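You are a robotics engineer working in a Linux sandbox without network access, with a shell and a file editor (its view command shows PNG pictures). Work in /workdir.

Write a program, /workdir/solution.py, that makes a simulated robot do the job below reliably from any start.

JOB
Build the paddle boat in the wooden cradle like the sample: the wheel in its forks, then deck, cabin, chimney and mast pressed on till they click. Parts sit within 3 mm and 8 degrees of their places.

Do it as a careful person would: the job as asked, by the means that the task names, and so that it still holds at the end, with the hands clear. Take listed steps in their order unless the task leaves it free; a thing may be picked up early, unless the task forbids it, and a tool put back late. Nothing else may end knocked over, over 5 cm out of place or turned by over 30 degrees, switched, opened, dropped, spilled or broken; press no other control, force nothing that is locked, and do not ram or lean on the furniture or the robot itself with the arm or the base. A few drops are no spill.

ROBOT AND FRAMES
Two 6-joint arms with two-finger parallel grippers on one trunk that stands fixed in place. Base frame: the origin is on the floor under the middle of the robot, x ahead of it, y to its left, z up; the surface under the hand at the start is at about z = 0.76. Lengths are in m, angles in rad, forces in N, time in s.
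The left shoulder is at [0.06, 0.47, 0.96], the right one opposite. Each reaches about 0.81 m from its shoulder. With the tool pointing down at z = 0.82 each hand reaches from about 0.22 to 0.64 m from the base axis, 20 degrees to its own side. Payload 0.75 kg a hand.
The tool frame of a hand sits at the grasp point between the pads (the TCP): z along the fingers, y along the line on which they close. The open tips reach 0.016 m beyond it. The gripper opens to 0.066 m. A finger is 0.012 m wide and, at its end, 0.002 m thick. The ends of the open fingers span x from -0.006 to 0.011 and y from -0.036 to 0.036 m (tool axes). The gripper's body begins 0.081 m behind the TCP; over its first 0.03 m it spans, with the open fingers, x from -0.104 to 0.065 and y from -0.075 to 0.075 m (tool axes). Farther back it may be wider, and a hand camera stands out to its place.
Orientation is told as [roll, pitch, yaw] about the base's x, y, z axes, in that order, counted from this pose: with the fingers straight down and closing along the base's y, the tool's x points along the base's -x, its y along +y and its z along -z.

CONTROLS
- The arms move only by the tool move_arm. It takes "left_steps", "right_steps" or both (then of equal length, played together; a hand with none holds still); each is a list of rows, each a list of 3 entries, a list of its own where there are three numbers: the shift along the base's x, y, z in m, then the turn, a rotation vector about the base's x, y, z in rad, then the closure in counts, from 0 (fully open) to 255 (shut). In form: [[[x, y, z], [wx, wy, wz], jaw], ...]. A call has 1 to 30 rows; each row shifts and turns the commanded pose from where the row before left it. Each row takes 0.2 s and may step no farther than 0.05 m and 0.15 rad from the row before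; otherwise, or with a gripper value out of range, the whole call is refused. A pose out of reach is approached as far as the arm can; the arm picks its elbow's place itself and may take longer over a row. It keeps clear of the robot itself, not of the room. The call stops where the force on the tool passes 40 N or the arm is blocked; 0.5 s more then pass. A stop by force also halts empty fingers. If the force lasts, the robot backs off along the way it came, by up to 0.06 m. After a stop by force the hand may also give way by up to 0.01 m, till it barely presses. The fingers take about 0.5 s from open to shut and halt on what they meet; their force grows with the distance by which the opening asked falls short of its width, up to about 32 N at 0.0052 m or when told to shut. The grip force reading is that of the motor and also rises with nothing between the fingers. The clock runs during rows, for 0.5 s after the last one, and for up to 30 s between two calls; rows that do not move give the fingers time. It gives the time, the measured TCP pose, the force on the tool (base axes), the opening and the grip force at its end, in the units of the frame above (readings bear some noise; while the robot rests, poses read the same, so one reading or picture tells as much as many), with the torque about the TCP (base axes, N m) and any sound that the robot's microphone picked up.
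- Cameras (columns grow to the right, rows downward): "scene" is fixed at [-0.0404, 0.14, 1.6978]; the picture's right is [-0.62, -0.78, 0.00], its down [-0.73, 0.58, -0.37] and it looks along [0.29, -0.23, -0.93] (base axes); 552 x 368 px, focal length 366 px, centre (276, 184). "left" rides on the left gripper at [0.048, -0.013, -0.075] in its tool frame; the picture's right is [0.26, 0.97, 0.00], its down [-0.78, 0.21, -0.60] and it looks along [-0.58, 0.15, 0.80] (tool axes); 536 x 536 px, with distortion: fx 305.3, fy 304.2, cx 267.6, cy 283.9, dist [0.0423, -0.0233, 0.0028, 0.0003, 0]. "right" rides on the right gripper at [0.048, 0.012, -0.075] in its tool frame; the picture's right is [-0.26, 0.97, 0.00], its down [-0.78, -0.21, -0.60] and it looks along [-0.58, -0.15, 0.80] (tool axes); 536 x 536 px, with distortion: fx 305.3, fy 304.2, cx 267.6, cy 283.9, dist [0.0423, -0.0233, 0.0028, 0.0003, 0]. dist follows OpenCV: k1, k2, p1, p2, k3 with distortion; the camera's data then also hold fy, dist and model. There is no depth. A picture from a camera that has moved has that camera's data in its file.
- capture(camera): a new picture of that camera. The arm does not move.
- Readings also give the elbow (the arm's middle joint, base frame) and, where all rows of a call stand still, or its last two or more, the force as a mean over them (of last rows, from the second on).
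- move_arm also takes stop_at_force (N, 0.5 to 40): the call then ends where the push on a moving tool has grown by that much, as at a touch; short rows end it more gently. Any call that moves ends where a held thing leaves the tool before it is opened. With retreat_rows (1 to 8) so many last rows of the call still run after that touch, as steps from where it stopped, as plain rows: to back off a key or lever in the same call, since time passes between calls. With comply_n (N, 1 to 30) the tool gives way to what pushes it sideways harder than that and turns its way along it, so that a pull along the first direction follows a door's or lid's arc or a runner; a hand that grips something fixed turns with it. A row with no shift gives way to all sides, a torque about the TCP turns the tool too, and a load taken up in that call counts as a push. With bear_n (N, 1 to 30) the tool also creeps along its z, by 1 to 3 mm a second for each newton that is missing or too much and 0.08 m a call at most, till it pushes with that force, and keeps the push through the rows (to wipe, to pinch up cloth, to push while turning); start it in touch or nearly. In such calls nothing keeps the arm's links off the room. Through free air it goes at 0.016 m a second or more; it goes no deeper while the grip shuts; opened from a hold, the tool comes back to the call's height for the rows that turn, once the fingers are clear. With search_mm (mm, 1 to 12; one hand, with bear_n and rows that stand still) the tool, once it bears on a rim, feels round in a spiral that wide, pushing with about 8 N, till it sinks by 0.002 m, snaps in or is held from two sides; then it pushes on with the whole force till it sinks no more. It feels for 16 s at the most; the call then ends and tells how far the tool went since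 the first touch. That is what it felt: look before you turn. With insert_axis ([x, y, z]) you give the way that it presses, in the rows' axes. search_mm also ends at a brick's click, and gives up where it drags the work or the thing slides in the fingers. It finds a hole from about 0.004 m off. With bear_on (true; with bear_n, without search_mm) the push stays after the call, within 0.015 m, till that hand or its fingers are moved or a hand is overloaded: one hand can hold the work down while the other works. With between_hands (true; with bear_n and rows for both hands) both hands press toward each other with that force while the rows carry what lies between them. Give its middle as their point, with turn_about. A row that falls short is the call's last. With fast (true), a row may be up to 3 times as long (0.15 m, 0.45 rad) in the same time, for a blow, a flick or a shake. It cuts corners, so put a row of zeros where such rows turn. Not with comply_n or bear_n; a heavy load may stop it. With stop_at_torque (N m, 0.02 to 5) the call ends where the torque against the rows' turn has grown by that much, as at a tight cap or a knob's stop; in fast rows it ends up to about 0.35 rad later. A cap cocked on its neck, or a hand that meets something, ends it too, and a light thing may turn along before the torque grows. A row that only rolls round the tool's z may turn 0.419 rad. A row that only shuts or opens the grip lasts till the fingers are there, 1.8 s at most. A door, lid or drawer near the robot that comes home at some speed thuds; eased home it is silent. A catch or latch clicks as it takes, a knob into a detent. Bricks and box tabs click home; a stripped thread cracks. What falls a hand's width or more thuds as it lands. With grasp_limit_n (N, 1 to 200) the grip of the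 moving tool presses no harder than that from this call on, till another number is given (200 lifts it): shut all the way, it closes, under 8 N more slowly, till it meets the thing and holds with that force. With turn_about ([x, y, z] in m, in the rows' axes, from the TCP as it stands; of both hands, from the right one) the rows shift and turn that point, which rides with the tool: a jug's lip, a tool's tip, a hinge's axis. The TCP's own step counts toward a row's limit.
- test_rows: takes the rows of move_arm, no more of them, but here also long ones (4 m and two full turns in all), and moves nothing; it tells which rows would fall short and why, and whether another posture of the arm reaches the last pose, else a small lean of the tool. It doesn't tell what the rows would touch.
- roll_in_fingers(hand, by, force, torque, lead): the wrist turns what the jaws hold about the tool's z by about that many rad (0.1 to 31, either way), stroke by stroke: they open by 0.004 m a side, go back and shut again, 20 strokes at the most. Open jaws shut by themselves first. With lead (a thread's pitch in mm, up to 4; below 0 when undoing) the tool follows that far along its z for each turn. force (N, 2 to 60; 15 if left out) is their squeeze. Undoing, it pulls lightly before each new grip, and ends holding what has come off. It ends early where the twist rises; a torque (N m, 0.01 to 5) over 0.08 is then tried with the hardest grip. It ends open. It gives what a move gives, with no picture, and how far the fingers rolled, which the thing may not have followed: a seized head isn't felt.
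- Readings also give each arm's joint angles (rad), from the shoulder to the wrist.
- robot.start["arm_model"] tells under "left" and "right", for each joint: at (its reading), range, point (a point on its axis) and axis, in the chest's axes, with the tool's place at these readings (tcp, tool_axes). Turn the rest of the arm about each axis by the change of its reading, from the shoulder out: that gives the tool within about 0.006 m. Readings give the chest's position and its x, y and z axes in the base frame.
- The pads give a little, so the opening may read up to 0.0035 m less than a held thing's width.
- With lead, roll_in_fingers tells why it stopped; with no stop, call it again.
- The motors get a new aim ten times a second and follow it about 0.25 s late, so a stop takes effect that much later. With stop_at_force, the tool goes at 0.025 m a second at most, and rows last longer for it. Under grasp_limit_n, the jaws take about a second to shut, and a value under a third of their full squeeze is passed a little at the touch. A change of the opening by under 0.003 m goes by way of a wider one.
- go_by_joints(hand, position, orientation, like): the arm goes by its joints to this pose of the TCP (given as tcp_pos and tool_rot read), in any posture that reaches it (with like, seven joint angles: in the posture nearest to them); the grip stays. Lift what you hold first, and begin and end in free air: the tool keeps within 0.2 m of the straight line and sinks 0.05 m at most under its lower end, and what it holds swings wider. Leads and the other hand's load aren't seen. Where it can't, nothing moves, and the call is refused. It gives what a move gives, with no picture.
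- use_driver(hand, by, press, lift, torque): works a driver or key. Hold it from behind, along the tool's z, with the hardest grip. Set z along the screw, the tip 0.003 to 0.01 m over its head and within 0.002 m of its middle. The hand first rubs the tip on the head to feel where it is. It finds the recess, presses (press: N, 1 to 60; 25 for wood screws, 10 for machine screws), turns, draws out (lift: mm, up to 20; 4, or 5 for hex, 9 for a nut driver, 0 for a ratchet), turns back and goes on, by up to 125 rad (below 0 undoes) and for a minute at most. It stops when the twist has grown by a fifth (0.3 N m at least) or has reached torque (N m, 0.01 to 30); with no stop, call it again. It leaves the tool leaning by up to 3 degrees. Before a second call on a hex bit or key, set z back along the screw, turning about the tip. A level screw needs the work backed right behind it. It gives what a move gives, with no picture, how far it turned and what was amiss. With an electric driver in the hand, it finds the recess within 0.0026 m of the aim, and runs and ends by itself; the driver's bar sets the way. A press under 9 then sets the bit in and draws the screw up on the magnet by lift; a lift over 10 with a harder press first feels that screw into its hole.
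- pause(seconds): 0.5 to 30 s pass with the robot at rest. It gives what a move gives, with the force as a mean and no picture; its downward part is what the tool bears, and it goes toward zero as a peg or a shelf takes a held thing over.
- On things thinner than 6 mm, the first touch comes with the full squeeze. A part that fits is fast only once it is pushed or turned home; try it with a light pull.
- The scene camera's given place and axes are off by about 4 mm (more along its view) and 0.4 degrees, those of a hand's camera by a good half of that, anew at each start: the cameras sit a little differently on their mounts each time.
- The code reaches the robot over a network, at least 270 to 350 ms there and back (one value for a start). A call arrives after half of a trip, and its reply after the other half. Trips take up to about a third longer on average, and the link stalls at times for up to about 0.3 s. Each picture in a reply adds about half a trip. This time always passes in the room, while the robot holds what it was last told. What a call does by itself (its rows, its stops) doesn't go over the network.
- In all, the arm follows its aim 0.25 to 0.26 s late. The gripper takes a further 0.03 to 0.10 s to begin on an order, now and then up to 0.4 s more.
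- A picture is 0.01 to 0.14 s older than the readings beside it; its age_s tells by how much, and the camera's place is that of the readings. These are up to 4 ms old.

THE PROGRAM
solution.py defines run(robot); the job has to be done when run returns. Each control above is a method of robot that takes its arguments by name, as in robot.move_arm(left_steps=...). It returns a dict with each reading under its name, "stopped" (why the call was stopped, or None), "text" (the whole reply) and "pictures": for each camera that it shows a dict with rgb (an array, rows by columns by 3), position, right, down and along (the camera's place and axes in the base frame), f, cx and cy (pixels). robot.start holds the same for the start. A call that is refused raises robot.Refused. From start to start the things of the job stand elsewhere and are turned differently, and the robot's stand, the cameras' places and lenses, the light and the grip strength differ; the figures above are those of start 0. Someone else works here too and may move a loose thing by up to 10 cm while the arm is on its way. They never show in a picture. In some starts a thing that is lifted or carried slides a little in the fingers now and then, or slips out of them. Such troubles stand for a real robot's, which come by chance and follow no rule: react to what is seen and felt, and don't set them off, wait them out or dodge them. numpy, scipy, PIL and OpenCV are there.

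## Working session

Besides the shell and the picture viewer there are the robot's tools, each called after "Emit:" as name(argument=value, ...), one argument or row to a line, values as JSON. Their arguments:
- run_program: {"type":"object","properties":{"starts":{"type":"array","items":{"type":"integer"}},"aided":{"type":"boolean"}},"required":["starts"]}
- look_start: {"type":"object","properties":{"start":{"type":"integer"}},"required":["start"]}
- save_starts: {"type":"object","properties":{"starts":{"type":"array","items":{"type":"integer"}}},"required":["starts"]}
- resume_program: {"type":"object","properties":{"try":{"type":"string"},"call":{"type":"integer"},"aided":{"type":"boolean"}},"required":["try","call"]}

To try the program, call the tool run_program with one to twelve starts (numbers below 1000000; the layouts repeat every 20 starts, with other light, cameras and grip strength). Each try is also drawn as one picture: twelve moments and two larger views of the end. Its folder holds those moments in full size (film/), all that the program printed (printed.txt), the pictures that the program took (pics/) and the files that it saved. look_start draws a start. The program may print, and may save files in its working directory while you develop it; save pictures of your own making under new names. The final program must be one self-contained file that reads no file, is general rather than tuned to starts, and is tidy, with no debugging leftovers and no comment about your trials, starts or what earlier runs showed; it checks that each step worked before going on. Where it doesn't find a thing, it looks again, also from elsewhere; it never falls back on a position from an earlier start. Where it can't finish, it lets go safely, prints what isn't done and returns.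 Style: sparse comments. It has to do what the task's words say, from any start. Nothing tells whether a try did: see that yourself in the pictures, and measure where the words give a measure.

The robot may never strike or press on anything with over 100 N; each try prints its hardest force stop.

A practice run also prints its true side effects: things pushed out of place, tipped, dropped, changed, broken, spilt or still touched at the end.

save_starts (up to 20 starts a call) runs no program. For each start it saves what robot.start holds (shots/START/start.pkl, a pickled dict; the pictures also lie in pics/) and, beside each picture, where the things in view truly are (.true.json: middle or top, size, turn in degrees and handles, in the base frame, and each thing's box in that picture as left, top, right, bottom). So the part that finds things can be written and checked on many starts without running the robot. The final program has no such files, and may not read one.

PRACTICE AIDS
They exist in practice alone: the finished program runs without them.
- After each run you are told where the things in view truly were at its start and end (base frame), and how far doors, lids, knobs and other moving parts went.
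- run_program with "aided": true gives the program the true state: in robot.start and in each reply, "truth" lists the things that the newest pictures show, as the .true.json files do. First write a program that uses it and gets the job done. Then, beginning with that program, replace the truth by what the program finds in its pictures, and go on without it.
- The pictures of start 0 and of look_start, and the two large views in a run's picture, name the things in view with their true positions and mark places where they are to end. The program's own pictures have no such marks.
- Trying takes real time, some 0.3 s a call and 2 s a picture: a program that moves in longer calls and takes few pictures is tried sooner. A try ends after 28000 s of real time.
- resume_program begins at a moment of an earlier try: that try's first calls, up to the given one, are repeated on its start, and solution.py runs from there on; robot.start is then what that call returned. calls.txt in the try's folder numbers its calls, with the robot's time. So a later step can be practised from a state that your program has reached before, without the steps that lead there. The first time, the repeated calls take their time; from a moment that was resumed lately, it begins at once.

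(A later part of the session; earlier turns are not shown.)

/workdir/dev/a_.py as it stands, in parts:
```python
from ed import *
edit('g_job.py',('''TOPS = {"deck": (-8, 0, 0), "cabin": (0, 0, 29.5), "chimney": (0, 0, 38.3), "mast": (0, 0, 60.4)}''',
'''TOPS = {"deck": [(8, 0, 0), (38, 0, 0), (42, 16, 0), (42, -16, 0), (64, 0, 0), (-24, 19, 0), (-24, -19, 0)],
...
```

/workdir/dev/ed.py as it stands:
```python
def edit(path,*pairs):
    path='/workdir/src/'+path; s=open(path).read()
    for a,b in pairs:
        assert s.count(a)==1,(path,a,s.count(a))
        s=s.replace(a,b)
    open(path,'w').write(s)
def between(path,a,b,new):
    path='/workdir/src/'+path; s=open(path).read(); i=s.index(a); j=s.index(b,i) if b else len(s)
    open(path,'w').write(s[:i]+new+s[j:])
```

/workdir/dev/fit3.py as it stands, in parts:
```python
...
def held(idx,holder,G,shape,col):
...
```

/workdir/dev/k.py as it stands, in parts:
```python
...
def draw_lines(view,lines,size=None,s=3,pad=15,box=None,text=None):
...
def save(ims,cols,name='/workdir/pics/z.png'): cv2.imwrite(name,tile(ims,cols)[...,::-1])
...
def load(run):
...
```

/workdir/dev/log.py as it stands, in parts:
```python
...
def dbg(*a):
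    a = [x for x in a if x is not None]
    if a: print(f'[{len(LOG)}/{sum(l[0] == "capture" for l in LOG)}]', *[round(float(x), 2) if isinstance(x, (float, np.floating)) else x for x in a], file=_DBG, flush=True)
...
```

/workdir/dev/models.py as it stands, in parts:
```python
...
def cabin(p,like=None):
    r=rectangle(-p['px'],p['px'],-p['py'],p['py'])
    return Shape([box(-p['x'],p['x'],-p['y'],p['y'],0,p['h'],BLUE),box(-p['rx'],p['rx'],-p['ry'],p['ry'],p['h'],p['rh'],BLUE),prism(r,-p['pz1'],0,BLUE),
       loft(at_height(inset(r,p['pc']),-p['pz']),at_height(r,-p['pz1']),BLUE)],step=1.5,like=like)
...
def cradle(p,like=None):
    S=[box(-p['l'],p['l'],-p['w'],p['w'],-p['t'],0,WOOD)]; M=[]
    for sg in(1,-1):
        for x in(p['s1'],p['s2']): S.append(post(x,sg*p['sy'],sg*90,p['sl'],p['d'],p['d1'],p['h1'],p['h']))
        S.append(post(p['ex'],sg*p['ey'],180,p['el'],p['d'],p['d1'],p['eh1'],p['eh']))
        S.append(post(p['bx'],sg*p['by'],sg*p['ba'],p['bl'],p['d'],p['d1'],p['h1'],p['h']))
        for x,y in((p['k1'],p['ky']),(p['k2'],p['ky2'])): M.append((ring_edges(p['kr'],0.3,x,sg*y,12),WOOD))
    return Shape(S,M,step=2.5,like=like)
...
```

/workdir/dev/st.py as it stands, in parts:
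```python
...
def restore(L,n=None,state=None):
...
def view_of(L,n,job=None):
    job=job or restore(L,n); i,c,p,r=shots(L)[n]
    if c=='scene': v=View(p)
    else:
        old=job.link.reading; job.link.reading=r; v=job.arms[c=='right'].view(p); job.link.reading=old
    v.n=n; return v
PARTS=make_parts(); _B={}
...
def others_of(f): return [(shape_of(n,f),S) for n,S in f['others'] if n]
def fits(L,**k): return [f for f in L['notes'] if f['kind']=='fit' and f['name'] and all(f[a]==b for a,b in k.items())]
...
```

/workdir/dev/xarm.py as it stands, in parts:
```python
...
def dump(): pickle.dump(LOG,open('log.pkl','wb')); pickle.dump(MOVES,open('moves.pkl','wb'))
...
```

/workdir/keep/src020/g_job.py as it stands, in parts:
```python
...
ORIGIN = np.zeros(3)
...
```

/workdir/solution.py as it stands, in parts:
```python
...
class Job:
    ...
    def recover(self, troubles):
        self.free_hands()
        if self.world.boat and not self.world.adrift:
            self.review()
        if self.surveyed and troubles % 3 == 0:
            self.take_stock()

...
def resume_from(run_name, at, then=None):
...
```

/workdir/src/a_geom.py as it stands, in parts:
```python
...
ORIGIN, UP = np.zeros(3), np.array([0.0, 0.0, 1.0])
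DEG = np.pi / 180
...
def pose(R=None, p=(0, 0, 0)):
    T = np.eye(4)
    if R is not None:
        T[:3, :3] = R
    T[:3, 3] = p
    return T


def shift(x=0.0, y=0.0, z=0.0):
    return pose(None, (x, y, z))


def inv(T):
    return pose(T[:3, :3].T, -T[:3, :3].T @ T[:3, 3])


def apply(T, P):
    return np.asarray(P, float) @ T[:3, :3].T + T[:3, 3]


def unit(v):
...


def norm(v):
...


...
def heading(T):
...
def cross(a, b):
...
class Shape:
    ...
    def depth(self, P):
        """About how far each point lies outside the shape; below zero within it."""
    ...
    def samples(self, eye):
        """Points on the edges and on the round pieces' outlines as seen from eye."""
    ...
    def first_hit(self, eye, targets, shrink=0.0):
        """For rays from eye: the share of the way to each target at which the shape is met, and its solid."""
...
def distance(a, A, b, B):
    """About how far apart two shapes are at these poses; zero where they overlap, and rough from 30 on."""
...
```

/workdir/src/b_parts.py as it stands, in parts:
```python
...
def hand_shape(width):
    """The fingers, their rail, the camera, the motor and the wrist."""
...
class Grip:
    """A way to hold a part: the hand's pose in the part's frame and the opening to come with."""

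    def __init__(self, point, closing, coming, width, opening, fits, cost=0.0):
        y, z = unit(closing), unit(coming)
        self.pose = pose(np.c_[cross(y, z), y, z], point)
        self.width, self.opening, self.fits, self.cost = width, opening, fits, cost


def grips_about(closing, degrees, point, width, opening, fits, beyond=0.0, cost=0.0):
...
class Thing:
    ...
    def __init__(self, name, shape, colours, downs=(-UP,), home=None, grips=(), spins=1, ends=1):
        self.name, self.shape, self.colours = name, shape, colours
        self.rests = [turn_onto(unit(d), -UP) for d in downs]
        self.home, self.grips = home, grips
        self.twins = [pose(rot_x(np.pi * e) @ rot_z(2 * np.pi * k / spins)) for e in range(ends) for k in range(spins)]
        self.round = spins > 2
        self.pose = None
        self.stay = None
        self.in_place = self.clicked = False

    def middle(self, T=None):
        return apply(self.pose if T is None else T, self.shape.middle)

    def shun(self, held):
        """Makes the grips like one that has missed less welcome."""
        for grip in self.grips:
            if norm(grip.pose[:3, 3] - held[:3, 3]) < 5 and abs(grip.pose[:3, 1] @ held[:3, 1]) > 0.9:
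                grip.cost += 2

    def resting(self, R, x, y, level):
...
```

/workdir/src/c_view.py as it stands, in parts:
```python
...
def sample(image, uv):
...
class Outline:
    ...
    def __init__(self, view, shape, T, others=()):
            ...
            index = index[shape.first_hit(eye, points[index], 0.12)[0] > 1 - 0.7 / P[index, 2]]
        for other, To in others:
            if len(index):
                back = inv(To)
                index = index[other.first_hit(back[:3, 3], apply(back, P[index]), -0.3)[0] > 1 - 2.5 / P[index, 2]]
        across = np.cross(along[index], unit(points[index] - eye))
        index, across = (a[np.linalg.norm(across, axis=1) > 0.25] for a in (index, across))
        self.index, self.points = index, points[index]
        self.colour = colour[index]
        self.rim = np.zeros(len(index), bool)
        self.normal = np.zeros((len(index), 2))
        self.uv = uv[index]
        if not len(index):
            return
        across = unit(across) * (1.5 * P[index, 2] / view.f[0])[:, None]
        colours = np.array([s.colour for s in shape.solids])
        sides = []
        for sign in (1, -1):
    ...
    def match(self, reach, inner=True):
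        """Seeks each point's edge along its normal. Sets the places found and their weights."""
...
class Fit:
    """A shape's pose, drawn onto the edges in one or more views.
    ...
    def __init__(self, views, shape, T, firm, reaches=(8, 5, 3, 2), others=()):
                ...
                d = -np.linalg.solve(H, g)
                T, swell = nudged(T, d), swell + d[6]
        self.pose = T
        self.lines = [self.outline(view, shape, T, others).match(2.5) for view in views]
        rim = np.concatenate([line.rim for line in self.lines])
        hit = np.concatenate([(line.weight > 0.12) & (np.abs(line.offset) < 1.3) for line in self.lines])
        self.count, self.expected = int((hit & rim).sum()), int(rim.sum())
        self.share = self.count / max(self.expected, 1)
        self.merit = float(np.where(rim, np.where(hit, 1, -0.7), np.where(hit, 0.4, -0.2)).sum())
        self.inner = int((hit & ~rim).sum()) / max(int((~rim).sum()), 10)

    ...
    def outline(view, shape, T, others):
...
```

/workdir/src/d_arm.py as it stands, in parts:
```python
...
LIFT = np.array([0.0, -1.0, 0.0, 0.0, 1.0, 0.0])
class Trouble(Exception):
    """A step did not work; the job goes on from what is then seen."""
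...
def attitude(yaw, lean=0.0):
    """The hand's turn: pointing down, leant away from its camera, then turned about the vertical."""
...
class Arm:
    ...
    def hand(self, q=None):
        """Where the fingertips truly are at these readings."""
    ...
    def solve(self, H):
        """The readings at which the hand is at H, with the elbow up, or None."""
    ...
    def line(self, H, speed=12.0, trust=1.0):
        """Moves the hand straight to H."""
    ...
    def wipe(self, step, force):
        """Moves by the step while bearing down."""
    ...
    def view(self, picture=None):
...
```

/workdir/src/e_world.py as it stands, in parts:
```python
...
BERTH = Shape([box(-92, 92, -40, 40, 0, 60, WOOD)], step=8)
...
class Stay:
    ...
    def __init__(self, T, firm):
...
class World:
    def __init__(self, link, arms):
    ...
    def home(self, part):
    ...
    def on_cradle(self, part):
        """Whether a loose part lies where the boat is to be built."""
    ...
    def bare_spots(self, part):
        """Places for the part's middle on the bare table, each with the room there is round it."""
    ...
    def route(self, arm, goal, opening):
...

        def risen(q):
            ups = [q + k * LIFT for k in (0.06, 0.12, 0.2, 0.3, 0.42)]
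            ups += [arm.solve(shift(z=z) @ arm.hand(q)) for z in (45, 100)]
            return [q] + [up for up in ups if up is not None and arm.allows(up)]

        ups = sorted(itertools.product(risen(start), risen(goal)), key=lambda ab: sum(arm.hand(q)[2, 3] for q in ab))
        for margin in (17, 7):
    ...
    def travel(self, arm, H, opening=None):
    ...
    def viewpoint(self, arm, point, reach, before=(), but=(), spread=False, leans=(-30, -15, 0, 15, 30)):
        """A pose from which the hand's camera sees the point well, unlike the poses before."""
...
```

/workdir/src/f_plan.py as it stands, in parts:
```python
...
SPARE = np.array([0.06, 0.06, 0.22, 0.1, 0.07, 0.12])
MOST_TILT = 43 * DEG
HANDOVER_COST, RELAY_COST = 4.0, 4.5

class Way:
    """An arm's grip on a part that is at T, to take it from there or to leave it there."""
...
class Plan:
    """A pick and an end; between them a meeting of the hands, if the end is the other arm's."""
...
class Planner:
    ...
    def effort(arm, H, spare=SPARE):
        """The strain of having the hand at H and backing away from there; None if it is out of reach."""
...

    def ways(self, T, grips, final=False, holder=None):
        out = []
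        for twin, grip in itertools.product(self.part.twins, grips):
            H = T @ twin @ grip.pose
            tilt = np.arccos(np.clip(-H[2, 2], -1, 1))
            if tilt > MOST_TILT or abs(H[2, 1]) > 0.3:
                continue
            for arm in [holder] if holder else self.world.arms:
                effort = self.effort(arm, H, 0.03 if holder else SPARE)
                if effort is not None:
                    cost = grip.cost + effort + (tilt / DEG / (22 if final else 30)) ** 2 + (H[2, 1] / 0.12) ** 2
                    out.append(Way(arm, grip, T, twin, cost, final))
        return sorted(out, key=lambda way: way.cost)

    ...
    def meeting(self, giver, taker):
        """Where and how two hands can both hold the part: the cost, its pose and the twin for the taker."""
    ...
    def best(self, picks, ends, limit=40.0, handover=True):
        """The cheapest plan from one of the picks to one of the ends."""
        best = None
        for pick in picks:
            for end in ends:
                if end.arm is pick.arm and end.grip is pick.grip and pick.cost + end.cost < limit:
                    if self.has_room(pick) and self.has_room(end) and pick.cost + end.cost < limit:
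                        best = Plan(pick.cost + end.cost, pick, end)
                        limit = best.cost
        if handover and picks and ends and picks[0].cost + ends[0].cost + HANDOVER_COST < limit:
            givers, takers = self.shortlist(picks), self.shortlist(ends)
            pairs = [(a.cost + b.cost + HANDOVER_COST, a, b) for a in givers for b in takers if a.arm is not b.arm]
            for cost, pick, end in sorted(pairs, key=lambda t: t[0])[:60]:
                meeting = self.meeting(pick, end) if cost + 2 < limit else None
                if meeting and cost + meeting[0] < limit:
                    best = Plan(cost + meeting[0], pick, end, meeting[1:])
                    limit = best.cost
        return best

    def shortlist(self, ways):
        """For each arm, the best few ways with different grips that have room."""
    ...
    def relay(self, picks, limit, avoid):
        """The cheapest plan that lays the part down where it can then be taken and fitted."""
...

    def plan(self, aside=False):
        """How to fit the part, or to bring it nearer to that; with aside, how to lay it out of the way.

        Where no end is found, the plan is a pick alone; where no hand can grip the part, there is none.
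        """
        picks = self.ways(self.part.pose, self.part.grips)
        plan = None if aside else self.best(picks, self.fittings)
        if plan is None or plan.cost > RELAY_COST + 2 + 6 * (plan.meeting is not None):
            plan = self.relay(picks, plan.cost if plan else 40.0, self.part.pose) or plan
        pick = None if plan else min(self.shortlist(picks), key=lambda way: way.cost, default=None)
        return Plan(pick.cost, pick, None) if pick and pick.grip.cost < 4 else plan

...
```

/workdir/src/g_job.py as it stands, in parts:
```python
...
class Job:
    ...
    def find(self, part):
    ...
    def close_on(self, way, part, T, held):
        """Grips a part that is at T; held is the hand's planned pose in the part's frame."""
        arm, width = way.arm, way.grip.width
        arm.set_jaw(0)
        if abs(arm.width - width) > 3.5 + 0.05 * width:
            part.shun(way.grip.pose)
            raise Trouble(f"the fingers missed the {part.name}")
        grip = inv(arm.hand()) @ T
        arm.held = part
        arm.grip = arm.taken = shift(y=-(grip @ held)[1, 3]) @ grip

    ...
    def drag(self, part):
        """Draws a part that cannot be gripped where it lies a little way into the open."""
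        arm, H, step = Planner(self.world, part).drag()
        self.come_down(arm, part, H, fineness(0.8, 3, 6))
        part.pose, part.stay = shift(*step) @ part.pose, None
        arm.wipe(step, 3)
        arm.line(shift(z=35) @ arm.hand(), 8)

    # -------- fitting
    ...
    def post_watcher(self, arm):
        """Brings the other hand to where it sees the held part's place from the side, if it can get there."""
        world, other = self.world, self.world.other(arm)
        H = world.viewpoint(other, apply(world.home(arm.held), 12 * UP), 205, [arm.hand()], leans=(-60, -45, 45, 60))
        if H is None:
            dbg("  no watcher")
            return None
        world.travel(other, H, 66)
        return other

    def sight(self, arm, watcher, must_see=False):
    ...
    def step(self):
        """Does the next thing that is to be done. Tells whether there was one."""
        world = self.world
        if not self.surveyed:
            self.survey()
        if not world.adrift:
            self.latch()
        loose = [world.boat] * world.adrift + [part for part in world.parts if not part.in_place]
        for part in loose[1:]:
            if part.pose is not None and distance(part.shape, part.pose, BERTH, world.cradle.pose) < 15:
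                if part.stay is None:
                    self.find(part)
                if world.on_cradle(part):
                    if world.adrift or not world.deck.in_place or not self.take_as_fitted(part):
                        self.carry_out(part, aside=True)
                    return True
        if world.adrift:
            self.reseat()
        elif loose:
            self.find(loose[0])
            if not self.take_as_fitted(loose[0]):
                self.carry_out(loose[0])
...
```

View /workdir/pics/z.png

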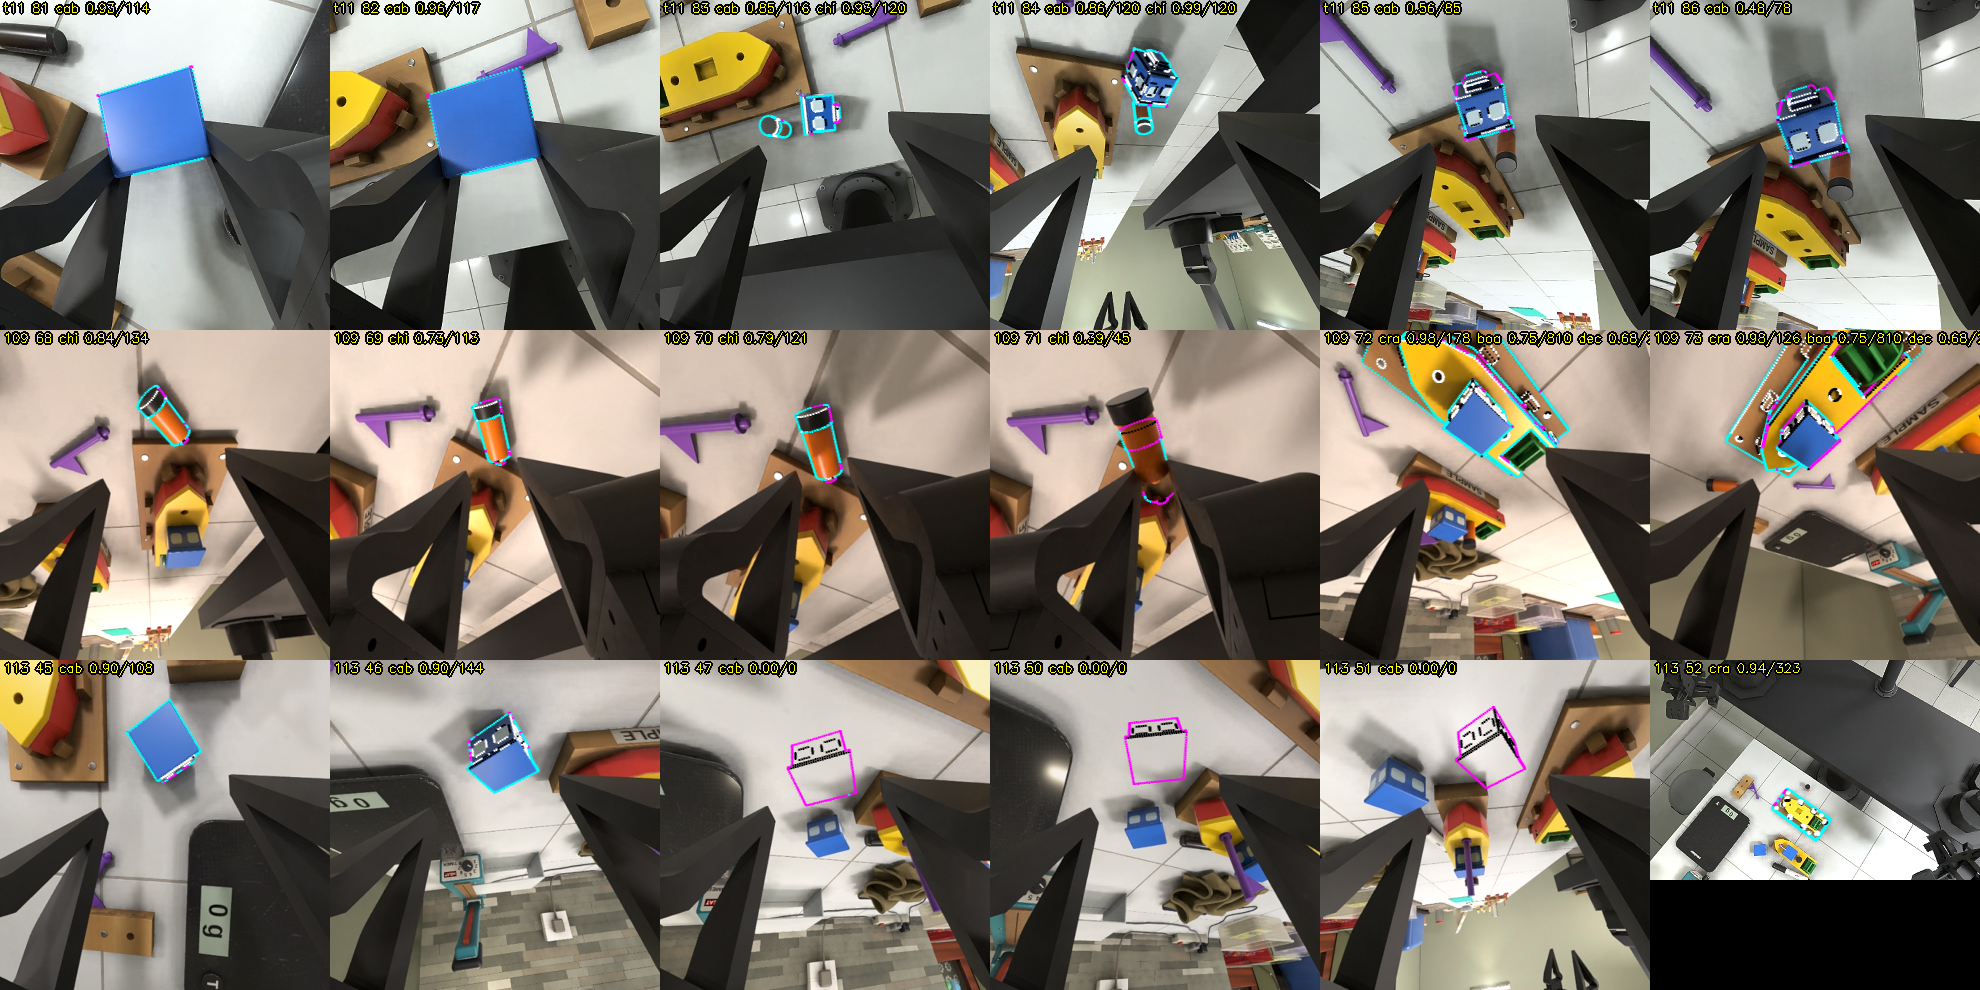

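```bash
cd /workdir; sed -n 1,30p src/a_geom.py; sed -n '/^class Shape/,$p' src/a_geom.py; cat dev/ed.py
```

```text
"""Builds the paddle boat in its cradle. Lengths are in mm, poses are 4 x 4 matrices."""
import copy
import functools
import itertools

import cv2
import numpy as np
from scipy.spatial import ConvexHull
from scipy.spatial.transform import Rotation

cv2.setNumThreads(1)
ORIGIN, UP = np.zeros(3), np.array([0.0, 0.0, 1.0])
DEG = np.pi / 180


# ---------------------------------------------------------------- poses

def rot(v):
    return cv2.Rodrigues(np.asarray(v, float))[0]


def rotvec(R):
    return Rotation.from_matrix(R[:3, :3]).as_rotvec()


def rot_x(a):
    return rot([a, 0, 0])


def rot_y(a):
class Shape:
    """A union of convex solids with marks (flat edges on its faces), sampled along its edges."""

    def __init__(self, solids, marks=(), step=2.0):
        self.solids, self.marks, self.step = list(solids), list(marks), step
        most = max(len(s.planes) for s in self.solids)
        self.planes = np.array([np.r_[s.planes, np.repeat(s.planes[:1], most - len(s.planes), 0)]
                                for s in self.solids], np.float32)
        self.corners = np.concatenate([s.corners for s in self.solids])
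        self.low, self.high = self.corners.min(0), self.corners.max(0)
        self.middle = (self.low + self.high) / 2
        self.radius = float(np.linalg.norm(self.corners - self.middle, axis=1).max())
        groups = [(s.edges, s.colour) for s in self.solids] + self.marks
        edges = np.concatenate([e for e, _ in groups])
        length = np.linalg.norm(edges[:, 1] - edges[:, 0], axis=1)
        counts = np.maximum(1, np.round(length / step)).astype(int)
        index = np.repeat(np.arange(len(edges)), counts)
        share = np.concatenate([(np.arange(c) + 0.5) / c for c in counts])[:, None]
        points = edges[index, 0] * (1 - share) + edges[index, 1] * share
        along = unit(edges[index, 1] - edges[index, 0])
        colour = np.concatenate([[c] * len(e) for e, c in groups])[index]
        owner = np.repeat(np.arange(len(groups)), [len(e) for e, _ in groups])[index]
        filled = self.filled(points, along)
        keep = (owner >= len(self.solids)) | (filled < 0.47) | ((filled > 0.6) & (filled < 0.9))
        bulge, bevel = np.zeros_like(points), np.zeros(len(points))
        for k, s in enumerate(self.solids):
            own = (owner == k) & (filled < 0.47)
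            bulge[own], bevel[own] = s.bulges(points[own]), s.bevel
        self.points, self.along, self.colour, self.bulge, self.bevel = (
            a[keep] for a in (points, along, colour, bulge, bevel))
        self.cones = [s for s in self.solids if s.cone]
        self.cone_counts = [max(1, int(abs(s.cone[4] - s.cone[2]) / step * 1.3)) for s in self.cones]
        spots = np.concatenate([self.corners] + [self.samples(eye)[0] for eye in 1000 * np.eye(3)])
        self.spots = spots[np.unique(np.round(spots / 4), axis=0, return_index=True)[1]]

    def depth(self, P):
        """About how far each point lies outside the shape; below zero within it."""
        P = np.asarray(P, np.float32)
        return ((self.planes[..., :3] @ P.T) + self.planes[..., 3:]).max(1).min(0)

    def filled(self, points, along):
        """The share of a small ring round each edge point that lies within the shape."""
        a = unit(np.cross(along, [0.31, 0.53, 0.79]))
        b = np.cross(along, a)
        turns = (np.arange(24) + 0.37) * np.pi / 12
        return np.mean([self.depth(points + 0.6 * (np.cos(t) * a + np.sin(t) * b)) < 0.02 for t in turns], 0)

    def samples(self, eye):
        """Points on the edges and on the round pieces' outlines as seen from eye."""
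        points, along, colour = [self.points], [self.along], [self.colour]
        for s, n in zip(self.cones, self.cone_counts):
            T, r0, z0, r1, z1 = s.cone
            e = apply(inv(T), eye)
            share = (np.arange(n) + 0.5) / n
            reach = (r0 + (r1 - r0) * (e[2] - z0) / (z1 - z0)) / max(np.hypot(e[0], e[1]), 1e-6)
            for side in (-1, 1):
                a = np.arctan2(e[1], e[0]) + side * np.arccos(np.clip(reach, -1, 1))
                d = np.array([np.cos(a), np.sin(a), 0])
                p0, p1 = apply(T, d * r0 + UP * z0), apply(T, d * r1 + UP * z1)
                points.append(p0 + share[:, None] * (p1 - p0))
                along.append(np.tile(unit(p1 - p0), (n, 1)))
                colour.append(np.full(n, s.colour))
        return np.concatenate(points), np.concatenate(along), np.concatenate(colour)

    def rounding(self, eye, count):
        """How the rounding of the edges shifts the samples' outline as seen from eye."""
        across = unit(np.cross(self.along, self.points - eye))
        out = (self.bulge * across).sum(1)
        shifts = -across * (np.sign(out) * np.maximum(np.abs(out) - self.bevel, 0))[:, None]
        return np.r_[shifts, np.zeros((count - len(shifts), 3))]

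    def first_hit(self, eye, targets, shrink=0.0):
        """For rays from eye: the share of the way to each target at which the shape is met, and its solid."""
        d = (targets - eye).astype(np.float32)
        start = (self.planes[..., :3] @ eye.astype(np.float32) + self.planes[..., 3] + shrink)[..., None]
        rate = self.planes[..., :3] @ d.T
        rate[np.abs(rate) < 1e-6] = 1e-6
        t = -start / rate
        enter = np.where(rate < 0, t, 0).max(1)
        leave = np.where(rate > 0, t, 1e6).min(1)
        enter[enter >= leave] = np.inf
        return enter.min(0), enter.argmin(0)

    def moved(self, T):
        return [s.moved(T) for s in self.solids], [(apply(T, e), c) for e, c in self.marks]


def distance(a, A, b, B):
    """About how far apart two shapes are at these poses; zero where they overlap, and rough from 30 on."""
    rough = norm(apply(A, a.middle) - apply(B, b.middle)) - a.radius - b.radius
    if rough > 30:
        return rough
    least, T = 30.0, inv(B) @ A
    for first, second, T in ((a, b, T), (b, a, inv(T))):
        P = apply(T, first.spots)
        P = P[((P > second.low - least) & (P < second.high + least)).all(1)]
        if len(P):
            least = min(least, max(float(second.depth(P).min()), 0.0))
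    return least


def joined(items, step=2.0):
    """One shape of several, each given with its pose."""
    solids, marks = [], []
    for shape, T in items:
        s, m = shape.moved(T)
        solids += s
        marks += m
    return Shape(solids, marks, step)
def edit(path,*pairs):
    path='/workdir/src/'+path; s=open(path).read()
    for a,b in pairs:
        assert s.count(a)==1,(path,a,s.count(a))
        s=s.replace(a,b)
    open(path,'w').write(s)
def between(path,a,b,new):
    path='/workdir/src/'+path; s=open(path).read(); i=s.index(a); j=s.index(b,i) if b else len(s)
    open(path,'w').write(s[:i]+new+s[j:])
```

```bash
cd /workdir/dev; cat > t21.py <<'EOF'
"""old against new merit on the logged in-hand fits"""
from st import *
def merits(views,shape,T,others):
    lines=[Fit.outline(v,shape,T,others).match(2.5) for v in views]
    rim=np.concatenate([l.rim for l in lines]); w=np.concatenate([l.weight for l in lines]); off=np.abs(np.concatenate([l.offset for l in lines]))
    span=[]
    for l in lines:
        eye=(inv(T)@l.view.pose)[:3,3]; pts,along,_=shape.samples(eye); span.append(np.linalg.norm(np.cross(along[l.index],unit(pts[l.index]-eye)),axis=1))
    span=np.concatenate(span)
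    hit=(w>0.12)&(off<1.3); near=(w>0.08)
    old=np.where(rim,np.where(hit,1,-0.7),np.where(hit,0.4,-0.2)).sum()
    a=(span*np.where(rim,np.where(hit,1,-0.7),np.where(hit,0.4,-0.2))).sum()
    b=(span*np.where(rim,np.where(hit,1,np.where(near,-0.1,-1)),np.where(hit,0.4,-0.2))).sum()
    return old,a,b,rim.sum(),(span*rim).sum()
ims=[]
for d in sorted(glob.glob('/workdir/runs/'+sys.argv[1]+'*')):
    run=os.path.basename(d); L=load(run); groups={}
    for f in fits(L,caller='fit_held'): groups.setdefault((f['at'],tuple(n for n,_ in f['views'])),[]).append(f)
    for (at,ns),fs in groups.items():
        if len(fs)<6: continue
        part=next(p for p in PARTS if p.name==fs[0]['name']); views=[]
        for n,P in fs[0]['views']:
            v=view_of(L,n); v.pose=P; views.append(v)
        T=fs[0]['start']
        def slip(S): return norm(part.middle(S)-part.middle(T))+0.6*abs(heading(inv(T)@S))/DEG*(part.name=='mast')
        M=np.array([merits(views,part.shape,f['pose'],others_of(f)) for f in fs]); s=np.array([slip(f['pose']) for f in fs])
        pick=[int(np.argmax(M[:,0]-0.006*M[:,3]*s)),int(np.argmax(M[:,1]-0.006*M[:,4]*s)),int(np.argmax(M[:,2]-0.012*M[:,4]*s))]
        far=[np.linalg.norm(apply(fs[k]['pose'],part.shape.corners)-apply(fs[pick[0]]['pose'],part.shape.corners),axis=1).max() if not part.round else norm(fs[k]['pose'][:3,3]-fs[pick[0]]['pose'][:3,3]) for k in pick]
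        if max(far)>1.2:
            print(run,ns,part.name,pick,np.round(far,1),'slip',np.round(s[pick],1),'share',[round(fs[k]['share'],2) for k in pick],flush=True)
            for k in (pick[0],pick[2] if far[2]>1.2 else pick[1]):
                v=views[0]; ims.append(draw_lines(v,[Fit.outline(v,part.shape,fs[k]['pose'],others_of(fs[k])).match(2.5)],250,text=f'{run[2:3]}-{run[9:]} {ns[0]} {k} {s[k]:.1f}'))
pickle.dump(ims,open('/tmp/ims.pkl','wb'))
save(ims[:48],8)
EOF
time python t21.py '03[34]'
```

```text
033_start15 (62,) cabin [1, 5, 5] [0.  1.3 1.3] slip [0.4 0.5 0.5] share [0.75, 0.72, 0.72]
033_start15 (84,) mast [9, 6, 6] [0. 7. 7.] slip [7.7 7.1 7.1] share [0.9, 0.83, 0.83]
033_start15 (86,) mast [1, 2, 2] [0.  6.9 6.9] slip [10.2  1.7  1.7] share [0.88, 0.91, 0.91]
033_start15 (126, 125) mast [9, 1, 1] [0.  6.6 6.6] slip [ 9.8 11.6 11.6] share [0.86, 0.9, 0.9]
033_start15 (134,) mast [2, 11, 11] [0.  1.5 1.5] slip [1.7 2.4 2.4] share [0.91, 0.9, 0.9]
033_start17 (104,) mast [11, 11, 0] [0.  0.  4.3] slip [5.1 5.1 0.2] share [0.82, 0.82, 0.8]
033_start18 (19,) mast [9, 9, 6] [0.  0.  8.1] slip [8.8 8.8 3.3] share [0.88, 0.88, 0.82]
033_start19 (115,) mast [6, 6, 2] [0.  0.  2.9] slip [2.7 2.7 1.2] share [0.96, 0.96, 0.87]
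033_start19 (150,) mast [5, 2, 2] [0.  4.7 4.7] slip [4.6 0.6 0.6] share [0.81, 0.86, 0.86]
033_start7 (75,) mast [5, 5, 1] [0.  0.  3.5] slip [5.8 5.8 4.3] share [0.9, 0.9, 0.89]
033_start8 (74,) mast [3, 3, 9] [ 0.   0.  18.6] slip [31.9 31.9  4.7] share [0.82, 0.82, 0.73]
034_start100 (19,) mast [14, 11, 11] [ 0.  12.6 12.6] slip [4.6 8.7 8.7] share [0.82, 0.79, 0.79]
034_start104 (76,) chimney [5, 5, 1] [0.  0.  4.1] slip [3.3 3.3 2.1] share [0.86, 0.86, 0.77]
034_start104 (89,) mast [9, 9, 1] [0.  0.  3.4] slip [2.8 2.8 0.8] share [0.89, 0.89, 0.85]
034_start109 (71,) chimney [0, 1, 1] [0.  4.1 4.1] slip [0.5 4.1 4.1] share [0.34, 0.36, 0.36]
034_start109 (96,) mast [12, 9, 9] [ 0.  15.9 15.9] slip [7.3 4.9 4.9] share [0.78, 0.81, 0.81]
034_start11 (106,) chimney [6, 0, 0] [0.  3.1 3.1] slip [2.7 0.7 0.7] share [0.78, 0.67, 0.67]
034_start11 (108,) chimney [0, 0, 3] [0. 0. 2.] slip [0.2 0.2 0.9] share [0.75, 0.75, 0.74]
034_start11 (110,) chimney [0, 0, 3] [0.  0.  2.1] slip [0.2 0.2 1. ] share [0.74, 0.74, 0.68]
034_start112 (92,) mast [1, 1, 10] [ 0.   0.  16.5] slip [29.9 29.9  2.6] share [0.88, 0.88, 0.71]
034_start113 (81,) mast [9, 9, 6] [0. 0. 8.] slip [13.3 13.3  3.5] share [0.68, 0.68, 0.71]
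034_start116 (64,) chimney [2, 0, 0] [0.  1.7 1.7] slip [0.9 0.3 0.3] share [0.63, 0.59, 0.59]
034_start116 (65,) chimney [2, 2, 0] [0.  0.  2.1] slip [1.2 1.2 0.3] share [0.66, 0.66, 0.57]
034_start116 (66,) chimney [2, 0, 0] [0.  2.9 2.9] slip [1.4 0.2 0.2] share [0.59, 0.56, 0.56]
034_start116 (76,) mast [11, 11, 10] [0.  0.  8.7] slip [5.8 5.8 4.2] share [0.83, 0.83, 0.84]
034_start116 (78,) mast [11, 11, 7] [0.  0.  2.3] slip [1.8 1.8 0.8] share [0.79, 0.79, 0.7]
034_start15 (72,) mast [6, 6, 0] [0.  0.  1.3] slip [1. 1. 1.] share [0.91, 0.91, 0.86]
034_start19 (20,) mast [2, 2, 6] [0.  0.  2.8] slip [5.5 5.5 1. ] share [0.97, 0.97, 0.96]
real	4m0.418s
user	3m54.736s
sys	0m2.585s
```

```bash
cd /workdir/dev; cat > e1.py <<'EOF'
from ed import *
edit('c_view.py',
("""        self.colour = colour[index]
        self.rim =""","""        self.colour, self.length = colour[index], np.linalg.norm(across, axis=1)
        self.rim ="""),
("""        self.merit = float(np.where(rim, np.where(hit, 1, -0.7), np.where(hit, 0.4, -0.2)).sum())
""","""        length = np.concatenate([line.length for line in self.lines])
        self.merit = float(length @ np.where(rim, np.where(hit, 1, -0.7), np.where(hit, 0.4, -0.2)))
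"""))
edit('b_parts.py',
("""        self.in_place = self.clicked = False

    def middle""","""        self.in_place = self.clicked = False
        self.missed = []

    def middle"""),
("""    def shun(self, held):
        \"\"\"Makes the grips like one that has missed less welcome.\"\"\"
        for grip in self.grips:
            if norm(grip.pose[:3, 3] - held[:3, 3]) < 5 and abs(grip.pose[:3, 1] @ held[:3, 1]) > 0.9:
                grip.cost += 2
""","""    def doubt(self, held):
        \"\"\"The cost of having the hand at this pose in the thing's frame, where it has missed before.\"\"\"
        return 2 * sum(norm(S[:3, 3] - held[:3, 3]) < 5 and abs(S[:3, 1] @ held[:3, 1]) > 0.9 for S in self.missed)
"""),
("""    def __init__(self, point, closing, coming, width, opening, fits, cost=0.0):
        y, z = unit(closing), unit(coming)
        self.pose = pose(np.c_[cross(y, z), y, z], point)
        self.width, self.opening, self.fits, self.cost = width, opening, fits, cost
""","""    def __init__(self, point, closing, coming, width, opening, fits, cost=0.0):
        y, z = unit(closing), unit(coming)
        self.pose = pose(np.c_[cross(y, z), y, z], point)
        self.width, self.opening, self.fits, self.cost = width, opening, fits, cost
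        self.leeway = 3.5 + 0.05 * width
"""))
edit('e_world.py',
("""        def risen(q):
            ups = [q + k * LIFT for k in (0.06, 0.12, 0.2, 0.3, 0.42)]
            ups += [arm.solve(shift(z=z) @ arm.hand(q)) for z in (45, 100)]
""","""        def risen(q):
            H = arm.hand(q)
            ups = [q + k * LIFT for k in (0.06, 0.12, 0.2, 0.3, 0.42)]
            ups += [arm.solve(shift(z=z) @ H) for z in (45, 100)]
            ups += [arm.solve(shift(0, aside * arm.sign, 40) @ H @ shift(z=-50)) for aside in (0, 70)]
"""))
edit('f_plan.py',
("""    def ways(self, T, grips, final=False, holder=None):
        out = []
        for twin, grip in itertools.product(self.part.twins, grips):
""","""    def ways(self, T, grips, final=False, holder=None, twins=None):
        out = []
        for twin, grip in itertools.product(twins or self.part.twins, grips):
"""),
("""                    cost = grip.cost + effort + (tilt / DEG / (22 if final else 30)) ** 2 + (H[2, 1] / 0.12) ** 2
                    out.append(Way(arm, grip, T, twin, cost, final))
""","""                    cost = grip.cost + effort + (tilt / DEG / (22 if final else 30)) ** 2 + (H[2, 1] / 0.12) ** 2
                    out.append(Way(arm, grip, T, twin, cost + self.part.doubt(grip.pose), final))
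"""),
("""                    best = Plan(cost + meeting[0], pick, end, meeting[1:])
""","""                    best = Plan(cost + meeting[0], pick, end, (meeting[1] @ inv(pick.twin), pick.twin @ meeting[2]))
"""))
between('f_plan.py','    def plan(self, aside=False):',None,'''    def boxed_in(self):
        """Whether the boat, once built, would leave no room to take the part from where it lies."""
        boat = self.world.sample.shape, self.world.cradle.pose
        picks = filter(self.has_room, self.ways(self.part.pose, self.part.grips))
        return all(distance(hand_shape(way.opening), way.hand, *boat) < 3 for way in picks)

    def ridge(self):
        """Points on the part's top along its length, each with the height of the underside there."""
        shape, T, out = self.part.shape, self.part.pose, []
        size = shape.high - shape.low
        length = size.max() * np.eye(3)[size.argmax()]
        for share in np.linspace(-0.42, 0.42, 11) if size.max() > 60 else (0, -0.2, 0.2):
            point = shape.middle * (1, 1, 1) * (size > size.max() - 0.1) + shape.middle * UP * (size.argmax() != 2)
            point = point + share * length
            top, under = (100 - 100 * shape.first_hit(point + 100 * s * T[2, :3], point[None])[0][0] for s in (1, -1))
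            if min(top, under) > -20:
                out.append((apply(T, point) + top * UP, apply(T, point)[2] - under))
        return out

    def pinches(self):
        """Makeshift grips across any piece of the part, at any turn."""
        part, back, out = self.part, inv(self.part.pose), []
        across = np.arange(-33.0, 34)
        pads = np.array(list(itertools.product((-4.5, 0, 4.5), across, (-1.5, -5, -10, -16))))
        for (top, under), turn, lean in itertools.product(self.ridge(), range(0, 360, 20), LEANS):
            H = back @ pose(attitude(turn * DEG, lean * DEG), (*top[:2], max(under + 1.2, top[2] - 21)))
            within = pads[part.shape.depth(apply(H, pads)) < 0, 1]
            if len(within) and 4 < np.ptp(within) < 55:
                width, H = np.ptp(within) + 1, H @ shift(y=(within.min() + within.max()) / 2)
                touching = min(np.sum(within < within.min() + 2), np.sum(within > within.max() - 2))
                cost = 1.5 + 3 / touching + norm(H[:3, 3] - part.shape.middle) / 30
                grip = Grip(H[:3, 3], H[:3, 1], H[:3, 2], width, min(width + 16, 66), False, cost)
                grip.leeway = max(width - 3, 4)
                if distance(hand_shape(round(grip.opening)), grip.pose, part.shape, np.eye(4)) > 2:
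                    out.append(grip)
        return self.ways(part.pose, out, twins=[np.eye(4)])

    def plan(self, aside=False):
        """How to fit the part, or to bring it nearer to that; with aside, how to lay it out of the way.

        Where no end is found, the plan is a pick alone; where no hand can grip the part, there is none.
        """
        picks = self.ways(self.part.pose, self.part.grips)
        plan = None if aside else self.best(picks, self.fittings)
        if plan is None or plan.cost > RELAY_COST + 2 + 6 * (plan.meeting is not None):
            plan = self.relay(picks, plan.cost if plan else 40.0, self.part.pose) or plan
        if plan is None or self.part.doubt(plan.pick.grip.pose) > 2:
            picks = [way for way in picks + self.pinches() if self.part.doubt(way.grip.pose) < 4]
            pick = min(self.shortlist(sorted(picks, key=lambda way: way.cost)), key=lambda way: way.cost, default=None)
            return Plan(pick.cost, pick, None) if pick else None
        return plan

    def drag(self):
        """The arm, the pose of its shut fingertips on the part and the step by which to draw it into the open."""
        world, part, middle = self.world, self.part, self.part.middle()
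        steps, hands = [], []
        spots = [np.array([x, y, middle[2]]) for x, y, spare in world.bare_spots(part) if spare > 8]
        for spot in sorted(spots, key=lambda p: norm(p - middle))[:25]:
            step = unit(spot - middle) * np.clip(norm(spot - middle), 25, 50)
            room = min(world.room(part.shape, shift(*(s * step + 4 * UP)) @ part.pose, [part]) for s in (0.3, 0.6, 1))
            cost = 6 * max(0, 1 - room / 6) + min(norm(spot - arm.shoulder) for arm in world.arms) / 150
            steps.append((cost + norm(spot - middle) / 40, step))
        for (top, _), turn, lean in itertools.product(self.ridge(), range(0, 360, 30), LEANS):
            H = pose(attitude(turn * DEG, lean * DEG), top)
            cost = norm(top - middle) / 15 + (lean / 25) ** 2 + 2 * abs(H[:3, 0] @ part.pose[:3, 2])
            hands.append((cost + part.doubt(inv(part.pose) @ H), H))
        hands = [H for _, H in sorted(hands, key=lambda t: t[0]) if world.room(hand_shape(0), H, [part]) > 2]
        for _, step in sorted(steps, key=lambda t: t[0])[:6]:
            for H, arm in itertools.product(hands, world.arms):
                poses = [shift(*v) @ H for v in (step, step / 2, ORIGIN, 30 * UP)]
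                if all(self.effort(arm, T) is not None and world.room(hand_shape(0), T, [part]) > 2 for T in poses):
                    return arm, H, step
        raise Trouble(f"neither hand can get at the {part.name}")
''')
edit('f_plan.py',("MOST_TILT = 43 * DEG\n","MOST_TILT, LEANS = 43 * DEG, (0, 20, -20, 36, -36)\n"),
("""            point = shape.middle * (1, 1, 1) * (size > size.max() - 0.1) + shape.middle * UP * (size.argmax() != 2)
            point = point + share * length
""","""            point = shape.middle * UP + share * length
"""))
edit('g_job.py',
("""        if abs(arm.width - width) > 3.5 + 0.05 * width:
            part.shun(way.grip.pose)
""","""        if abs(arm.width - way.grip.width) > way.grip.leeway:
            part.missed.append(way.grip.pose)
"""),
("""        arm, width = way.arm, way.grip.width
""","""        arm = way.arm
"""),
("""        part.pose, part.stay = shift(*step) @ part.pose, None
        arm.wipe(step, 3)
        arm.line(shift(z=35) @ arm.hand(), 8)
""","""        part.missed.append(inv(part.pose) @ H)
        part.pose, part.stay = shift(*step / 2) @ part.pose, None
        arm.wipe(step, 3)
        arm.line(shift(z=35) @ arm.hand(), 8)
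        self.find(part)
"""),
("""        H = world.viewpoint(other, apply(world.home(arm.held), 12 * UP), 205, [arm.hand()], leans=(-60, -45, 45, 60))
        if H is None:
            dbg("  no watcher")
            return None
        world.travel(other, H, 66)
        return other
""","""        for height, leans in ((12, (-60, -45, 45, 60)), (32, (-60, -45, -30, 30, 45, 60))):
            H = world.viewpoint(other, apply(world.home(arm.held), height * UP), 205, [arm.hand()], leans=leans)
            if H is not None:
                world.travel(other, H, 66)
                return other
            dbg("  no watcher")
        return None
"""),
("""            if part.pose is not None and distance(part.shape, part.pose, BERTH, world.cradle.pose) < 15:
                if part.stay is None:
                    self.find(part)
                if world.on_cradle(part):
""","""            if part.pose is not None and distance(part.shape, part.pose, BERTH, world.cradle.pose) < 22:
                if part.stay is None:
                    self.find(part)
                if world.on_cradle(part) or Planner(world, part).boxed_in():
"""))
EOF
python e1.py; cat > t22.py <<'EOF'
from st import *
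def at_state(run,n):
    L=load(run); return restore(L,n)
def say(w): return f"{w.arm.side[0]} tilt {np.degrees(np.arccos(-w.hand[2,2])):.0f} at {np.round(w.grip.pose[:3,3])} y {np.round(w.grip.pose[:3,1],1)} w {w.grip.width} op {w.opening} cost {w.cost:.1f}"
for run,n,name in (('034_start103',22,'mast'),('034_start103',82,'mast'),('034_start11',59,'cabin'),('034_start11',63,'cabin'),('033_start11',53,'wheel'),('034_start113',54,'cabin')):
    L=load(run); s=next(x for x in L['notes'] if x['kind']=='state' and x['n']==n)
    job=restore(L,n); W=job.world; part=getattr(W,name)
    # pose as last measured
    fs=[f for f in fits(L,name=name) if f['at']<=s['at'] and f['caller']=='refit']
    if fs: part.pose=fs[-1]['pose']
    t=time.time(); P=Planner(W,part); print(run,n,name,np.round(part.middle()),'boxed',P.boxed_in(),'own',len(P.shortlist(P.ways(part.pose,part.grips))),round(time.time()-t,1))
    t=time.time(); ws=P.pinches(); print('  pinches',len(ws),round(time.time()-t,1))
    for w in sorted(P.shortlist(ws),key=lambda w:w.cost)[:4]: print('    ',say(w))
    t=time.time()
    try: arm,H,step=P.drag(); print('  drag',arm.side,np.round((inv(part.pose)@H)[:3,3]),np.round(H[:3,2],2),np.round(step),round(time.time()-t,1))
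    except Trouble as e: print('  ',e,round(time.time()-t,1))
EOF
python t22.py
```

```text
034_start103 22 mast [435. -17. 763.] boxed True own 0 0.3
  pinches 254 0.8
   neither hand can get at the mast 0.4
034_start103 82 mast [432. -18. 770.] boxed True own 0 0.5
  pinches 342 0.5
     r tilt 20 at [-1.  2. 55.] y [-0.9 -0.5 -0.2] w 7.0 op 18 cost 5.9
     r tilt 20 at [-1.  2. 50.] y [-0.7 -0.4 -0.5] w 12.0 op 28 cost 5.9
     r tilt 20 at [-1.  2. 55.] y [0.9 0.5 0.2] w 7.0 op 18 cost 6.6
     r tilt 20 at [-1.  2. 44.] y [-0.7 -0.4 -0.5] w 12.0 op 23 cost 6.9
  drag right [ 2. -3. 38.] [ 0.  0. -1.] [ 38. -27.   0.] 0.7
034_start11 59 cabin [537.  46. 776.] boxed True own 0 0.1
  pinches 38 0.1
     l tilt 20 at [ 8. -0.  9.] y [ 0.3 -0.9  0. ] w 37.0 op 53 cost 4.1
     l tilt 20 at [ 0. -1.  9.] y [ 0.3 -0.9  0. ] w 39.0 op 55 cost 4.3
     l tilt 20 at [-8. -1.  9.] y [ 0.3 -0.9  0. ] w 39.0 op 55 cost 5.0
     l tilt 20 at [ 0. -0.  9.] y [ 0.6 -0.8  0. ] w 47.0 op 63 cost 5.1
  drag left [-0.  0. 30.] [ 0.3  -0.17 -0.94] [-22.  12.   0.] 0.1
034_start11 63 cabin [530.  53. 779.] boxed True own 0 0.1
  pinches 49 0.1
     l tilt 20 at [ 1. -1. 11.] y [ 0.2 -1.   0.1] w 38.0 op 54 cost 4.3
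     l tilt 20 at [-7. -1. 11.] y [ 0.2 -1.   0.1] w 38.0 op 54 cost 4.8
     l tilt 20 at [-5. -3. 12.] y [ 0.5 -0.8  0.3] w 47.0 op 58 cost 6.3
     l tilt 20 at [ 9. -1. 11.] y [ 0.2 -1.   0.1] w 38.0 op 54 cost 6.4
  drag left [-2. -0. 29.] [ 0.34  0.   -0.94] [-25.   4.   0.] 0.1
033_start11 53 wheel [370. 181. 790.] boxed True own 0 0.1
  pinches 195 0.2
     l tilt 20 at [ 4. -1.  3.] y [-0.   0.1  1. ] w 50.0 op 66 cost 4.2
     l tilt nan at [ 4. -1.  2.] y [-0.   0.1  1. ] w 48.0 op 64 cost 4.2
     l tilt 20 at [4. 2. 3.] y [-0.  -0.2  1. ] w 50.0 op 66 cost 4.5
     l tilt 20 at [4. 0. 0.] y [-0.   0.1  1. ] w 55.0 op 66 cost 4.6
  drag left [-17.  -0.  -0.] [ 0.  0. -1.] [22. 45.  0.] 0.1
034_start113 54 cabin [479. -57. 778.] boxed False own 8 0.1
  pinches 93 0.2
     r tilt 20 at [0. 0. 9.] y [1.  0.1 0. ] w 38.0 op 54 cost 2.3
     r tilt 20 at [0. 1. 9.] y [1.  0.1 0. ] w 38.0 op 54 cost 2.3
     r tilt 20 at [ 1. -1.  8.] y [1.  0.1 0. ] w 38.0 op 54 cost 2.4
     r tilt 20 at [-0.  0.  8.] y [ 1.  -0.2  0. ] w 40.0 op 56 cost 2.5
  drag right [-0.  0. 29.] [-0.17  0.3  -0.94] [-14. -21.   0.] 0.2/workdir/dev/t22.py:4: RuntimeWarning: invalid value encountered in arccos
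  def say(w): return f"{w.arm.side[0]} tilt {np.degrees(np.arccos(-w.hand[2,2])):.0f} at {np.round(w.grip.pose[:3,3])} y {np.round(w.grip.pose[:3,1],1)} w {w.grip.width} op {w.opening} cost {w.cost:.1f}"
```

```bash
cd /workdir/dev; cat mk.sh; python - <<'EOF'
import pickle
for r in ('034_start103','034_start11'):
    L=pickle.load(open(f'/workdir/runs/{r}/log.pkl','rb')); print(r,[s['at'] for s in L['notes'] if s['kind']=='step'])
EOF
sed -n 55,64p ../runs/034_start103/calls.txt | cut -c1-120; cd /workdir; sh dev/mk.sh; echo "resume_from('034_start11', 182)" >> solution.py
```

```text
cd /workdir; cat src/*.py dev/log.py > solution.py; python -c "import solution"
034_start103 [0, 59, 69, 97, 130, 162, 206, 257, 267, 277, 298, 307, 317, 338]
034_start11 [0, 62, 69, 101, 126, 172, 192, 205, 216, 226, 235, 246, 255, 266, 278, 293, 324, 338, 347, 386, 455, 487, 550, 618]
55 153.8 s move_arm
56 155.8 s move_arm
57 157.7 s move_arm
58 159.6 s move_arm
59 161.8 s move_arm
60 165.1 s move_arm
61 169.5 s move_arm
62 169.8 s capture
63 173.3 s move_arm
64 173.7 s capture
```

```bash
cd /workdir; sh dev/mk.sh; cat >> solution.py <<'EOF'
def _few(job):
    for _ in range(3):
        try:
            job.step()
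        except Trouble as why:
            print(why); job.recover(1)
        if job.world.cabin.in_place: break
resume_from('034_start11', 192, _few)
EOF
```

```text
(no output)
```

Emit:
resume_program(
  try="034_start11",
  call=192,
)

```text
start 11: the program ran to its end; ended at 598 s after 58 calls; force stops 0; side effects: none; picture: runs/035_start11/film.png
truly, at the start (base frame, m): red hull middle [0.497, 0.341, 0.774], turned -173.0 degrees; green paddle wheel middle [0.407, 0.257, 0.779], turned -95.0 degrees; yellow deck middle [0.302, -0.108, 0.766], turned -92.0 degrees; blue cabin middle [0.535, 0.038, 0.778], turned -61.0 degrees; orange chimney middle [0.306, 0.057, 0.782], turned -28.0 degrees; purple mast middle [0.316, 0.142, 0.768], turned -69.0 degrees; glued sample boat middle [0.502, 0.176, 0.817], turned -90.0 degrees; kitchen scale tare button middle [0.519, -0.155, 0.779], slid to -0.0 (shut 0.0, open 0.002); marker pen middle [0.555, 0.2, 0.769], turned -78.0 degrees; kitchen scale middle [0.605, -0.1, 0.769], turned -90.0 degrees; olive towel middle [0.695, 0.299, 0.781]; sealer timer middle [0.727, -0.017, 0.79], turned to -51.4 degrees (shut -120.0, open 120.0)
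truly, at the end (base frame, m): red hull middle [0.374, 0.115, 0.784], turned -90.0 degrees; green paddle wheel middle [0.375, 0.179, 0.791], turned -91.0 degrees; yellow deck middle [0.374, 0.115, 0.798], turned -90.0 degrees; blue cabin middle [0.374, 0.105, 0.816], turned -89.0 degrees; orange chimney middle [0.306, 0.057, 0.782], turned -28.0 degrees; purple mast middle [0.391, -0.052, 0.764], turned 6.0 degrees; glued sample boat middle [0.502, 0.176, 0.817], turned -90.0 degrees; marker pen middle [0.555, 0.2, 0.769], turned -78.0 degrees; kitchen scale middle [0.605, -0.1, 0.769], turned -90.0 degrees; kitchen scale tare button middle [0.519, -0.155, 0.779], slid to -0.0 (shut 0.0, open 0.002); olive towel middle [0.695, 0.299, 0.781]; sealer timer middle [0.727, -0.017, 0.79], turned to -51.4 degrees (shut -120.0, open 120.0)
truly, parts that move: kitchen scale tare button slides from 0 (shut) to 2 (open) mm: -0 at the start, -0 to -0 on the way, -0 at the end; sealer timer turns from -120 (shut) to 120 (open) degrees: -51.4 at the start, -51.4 to -51.4 on the way, -51.4 at the end; sealer arm turns from -20 (shut) to 0 (open) degrees: -20 at the start, -20 to -20 on the way, -20 at the end
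the cabin is not in the fingers as it was
calls 58 pictures 18 real 156 cpu 21
```

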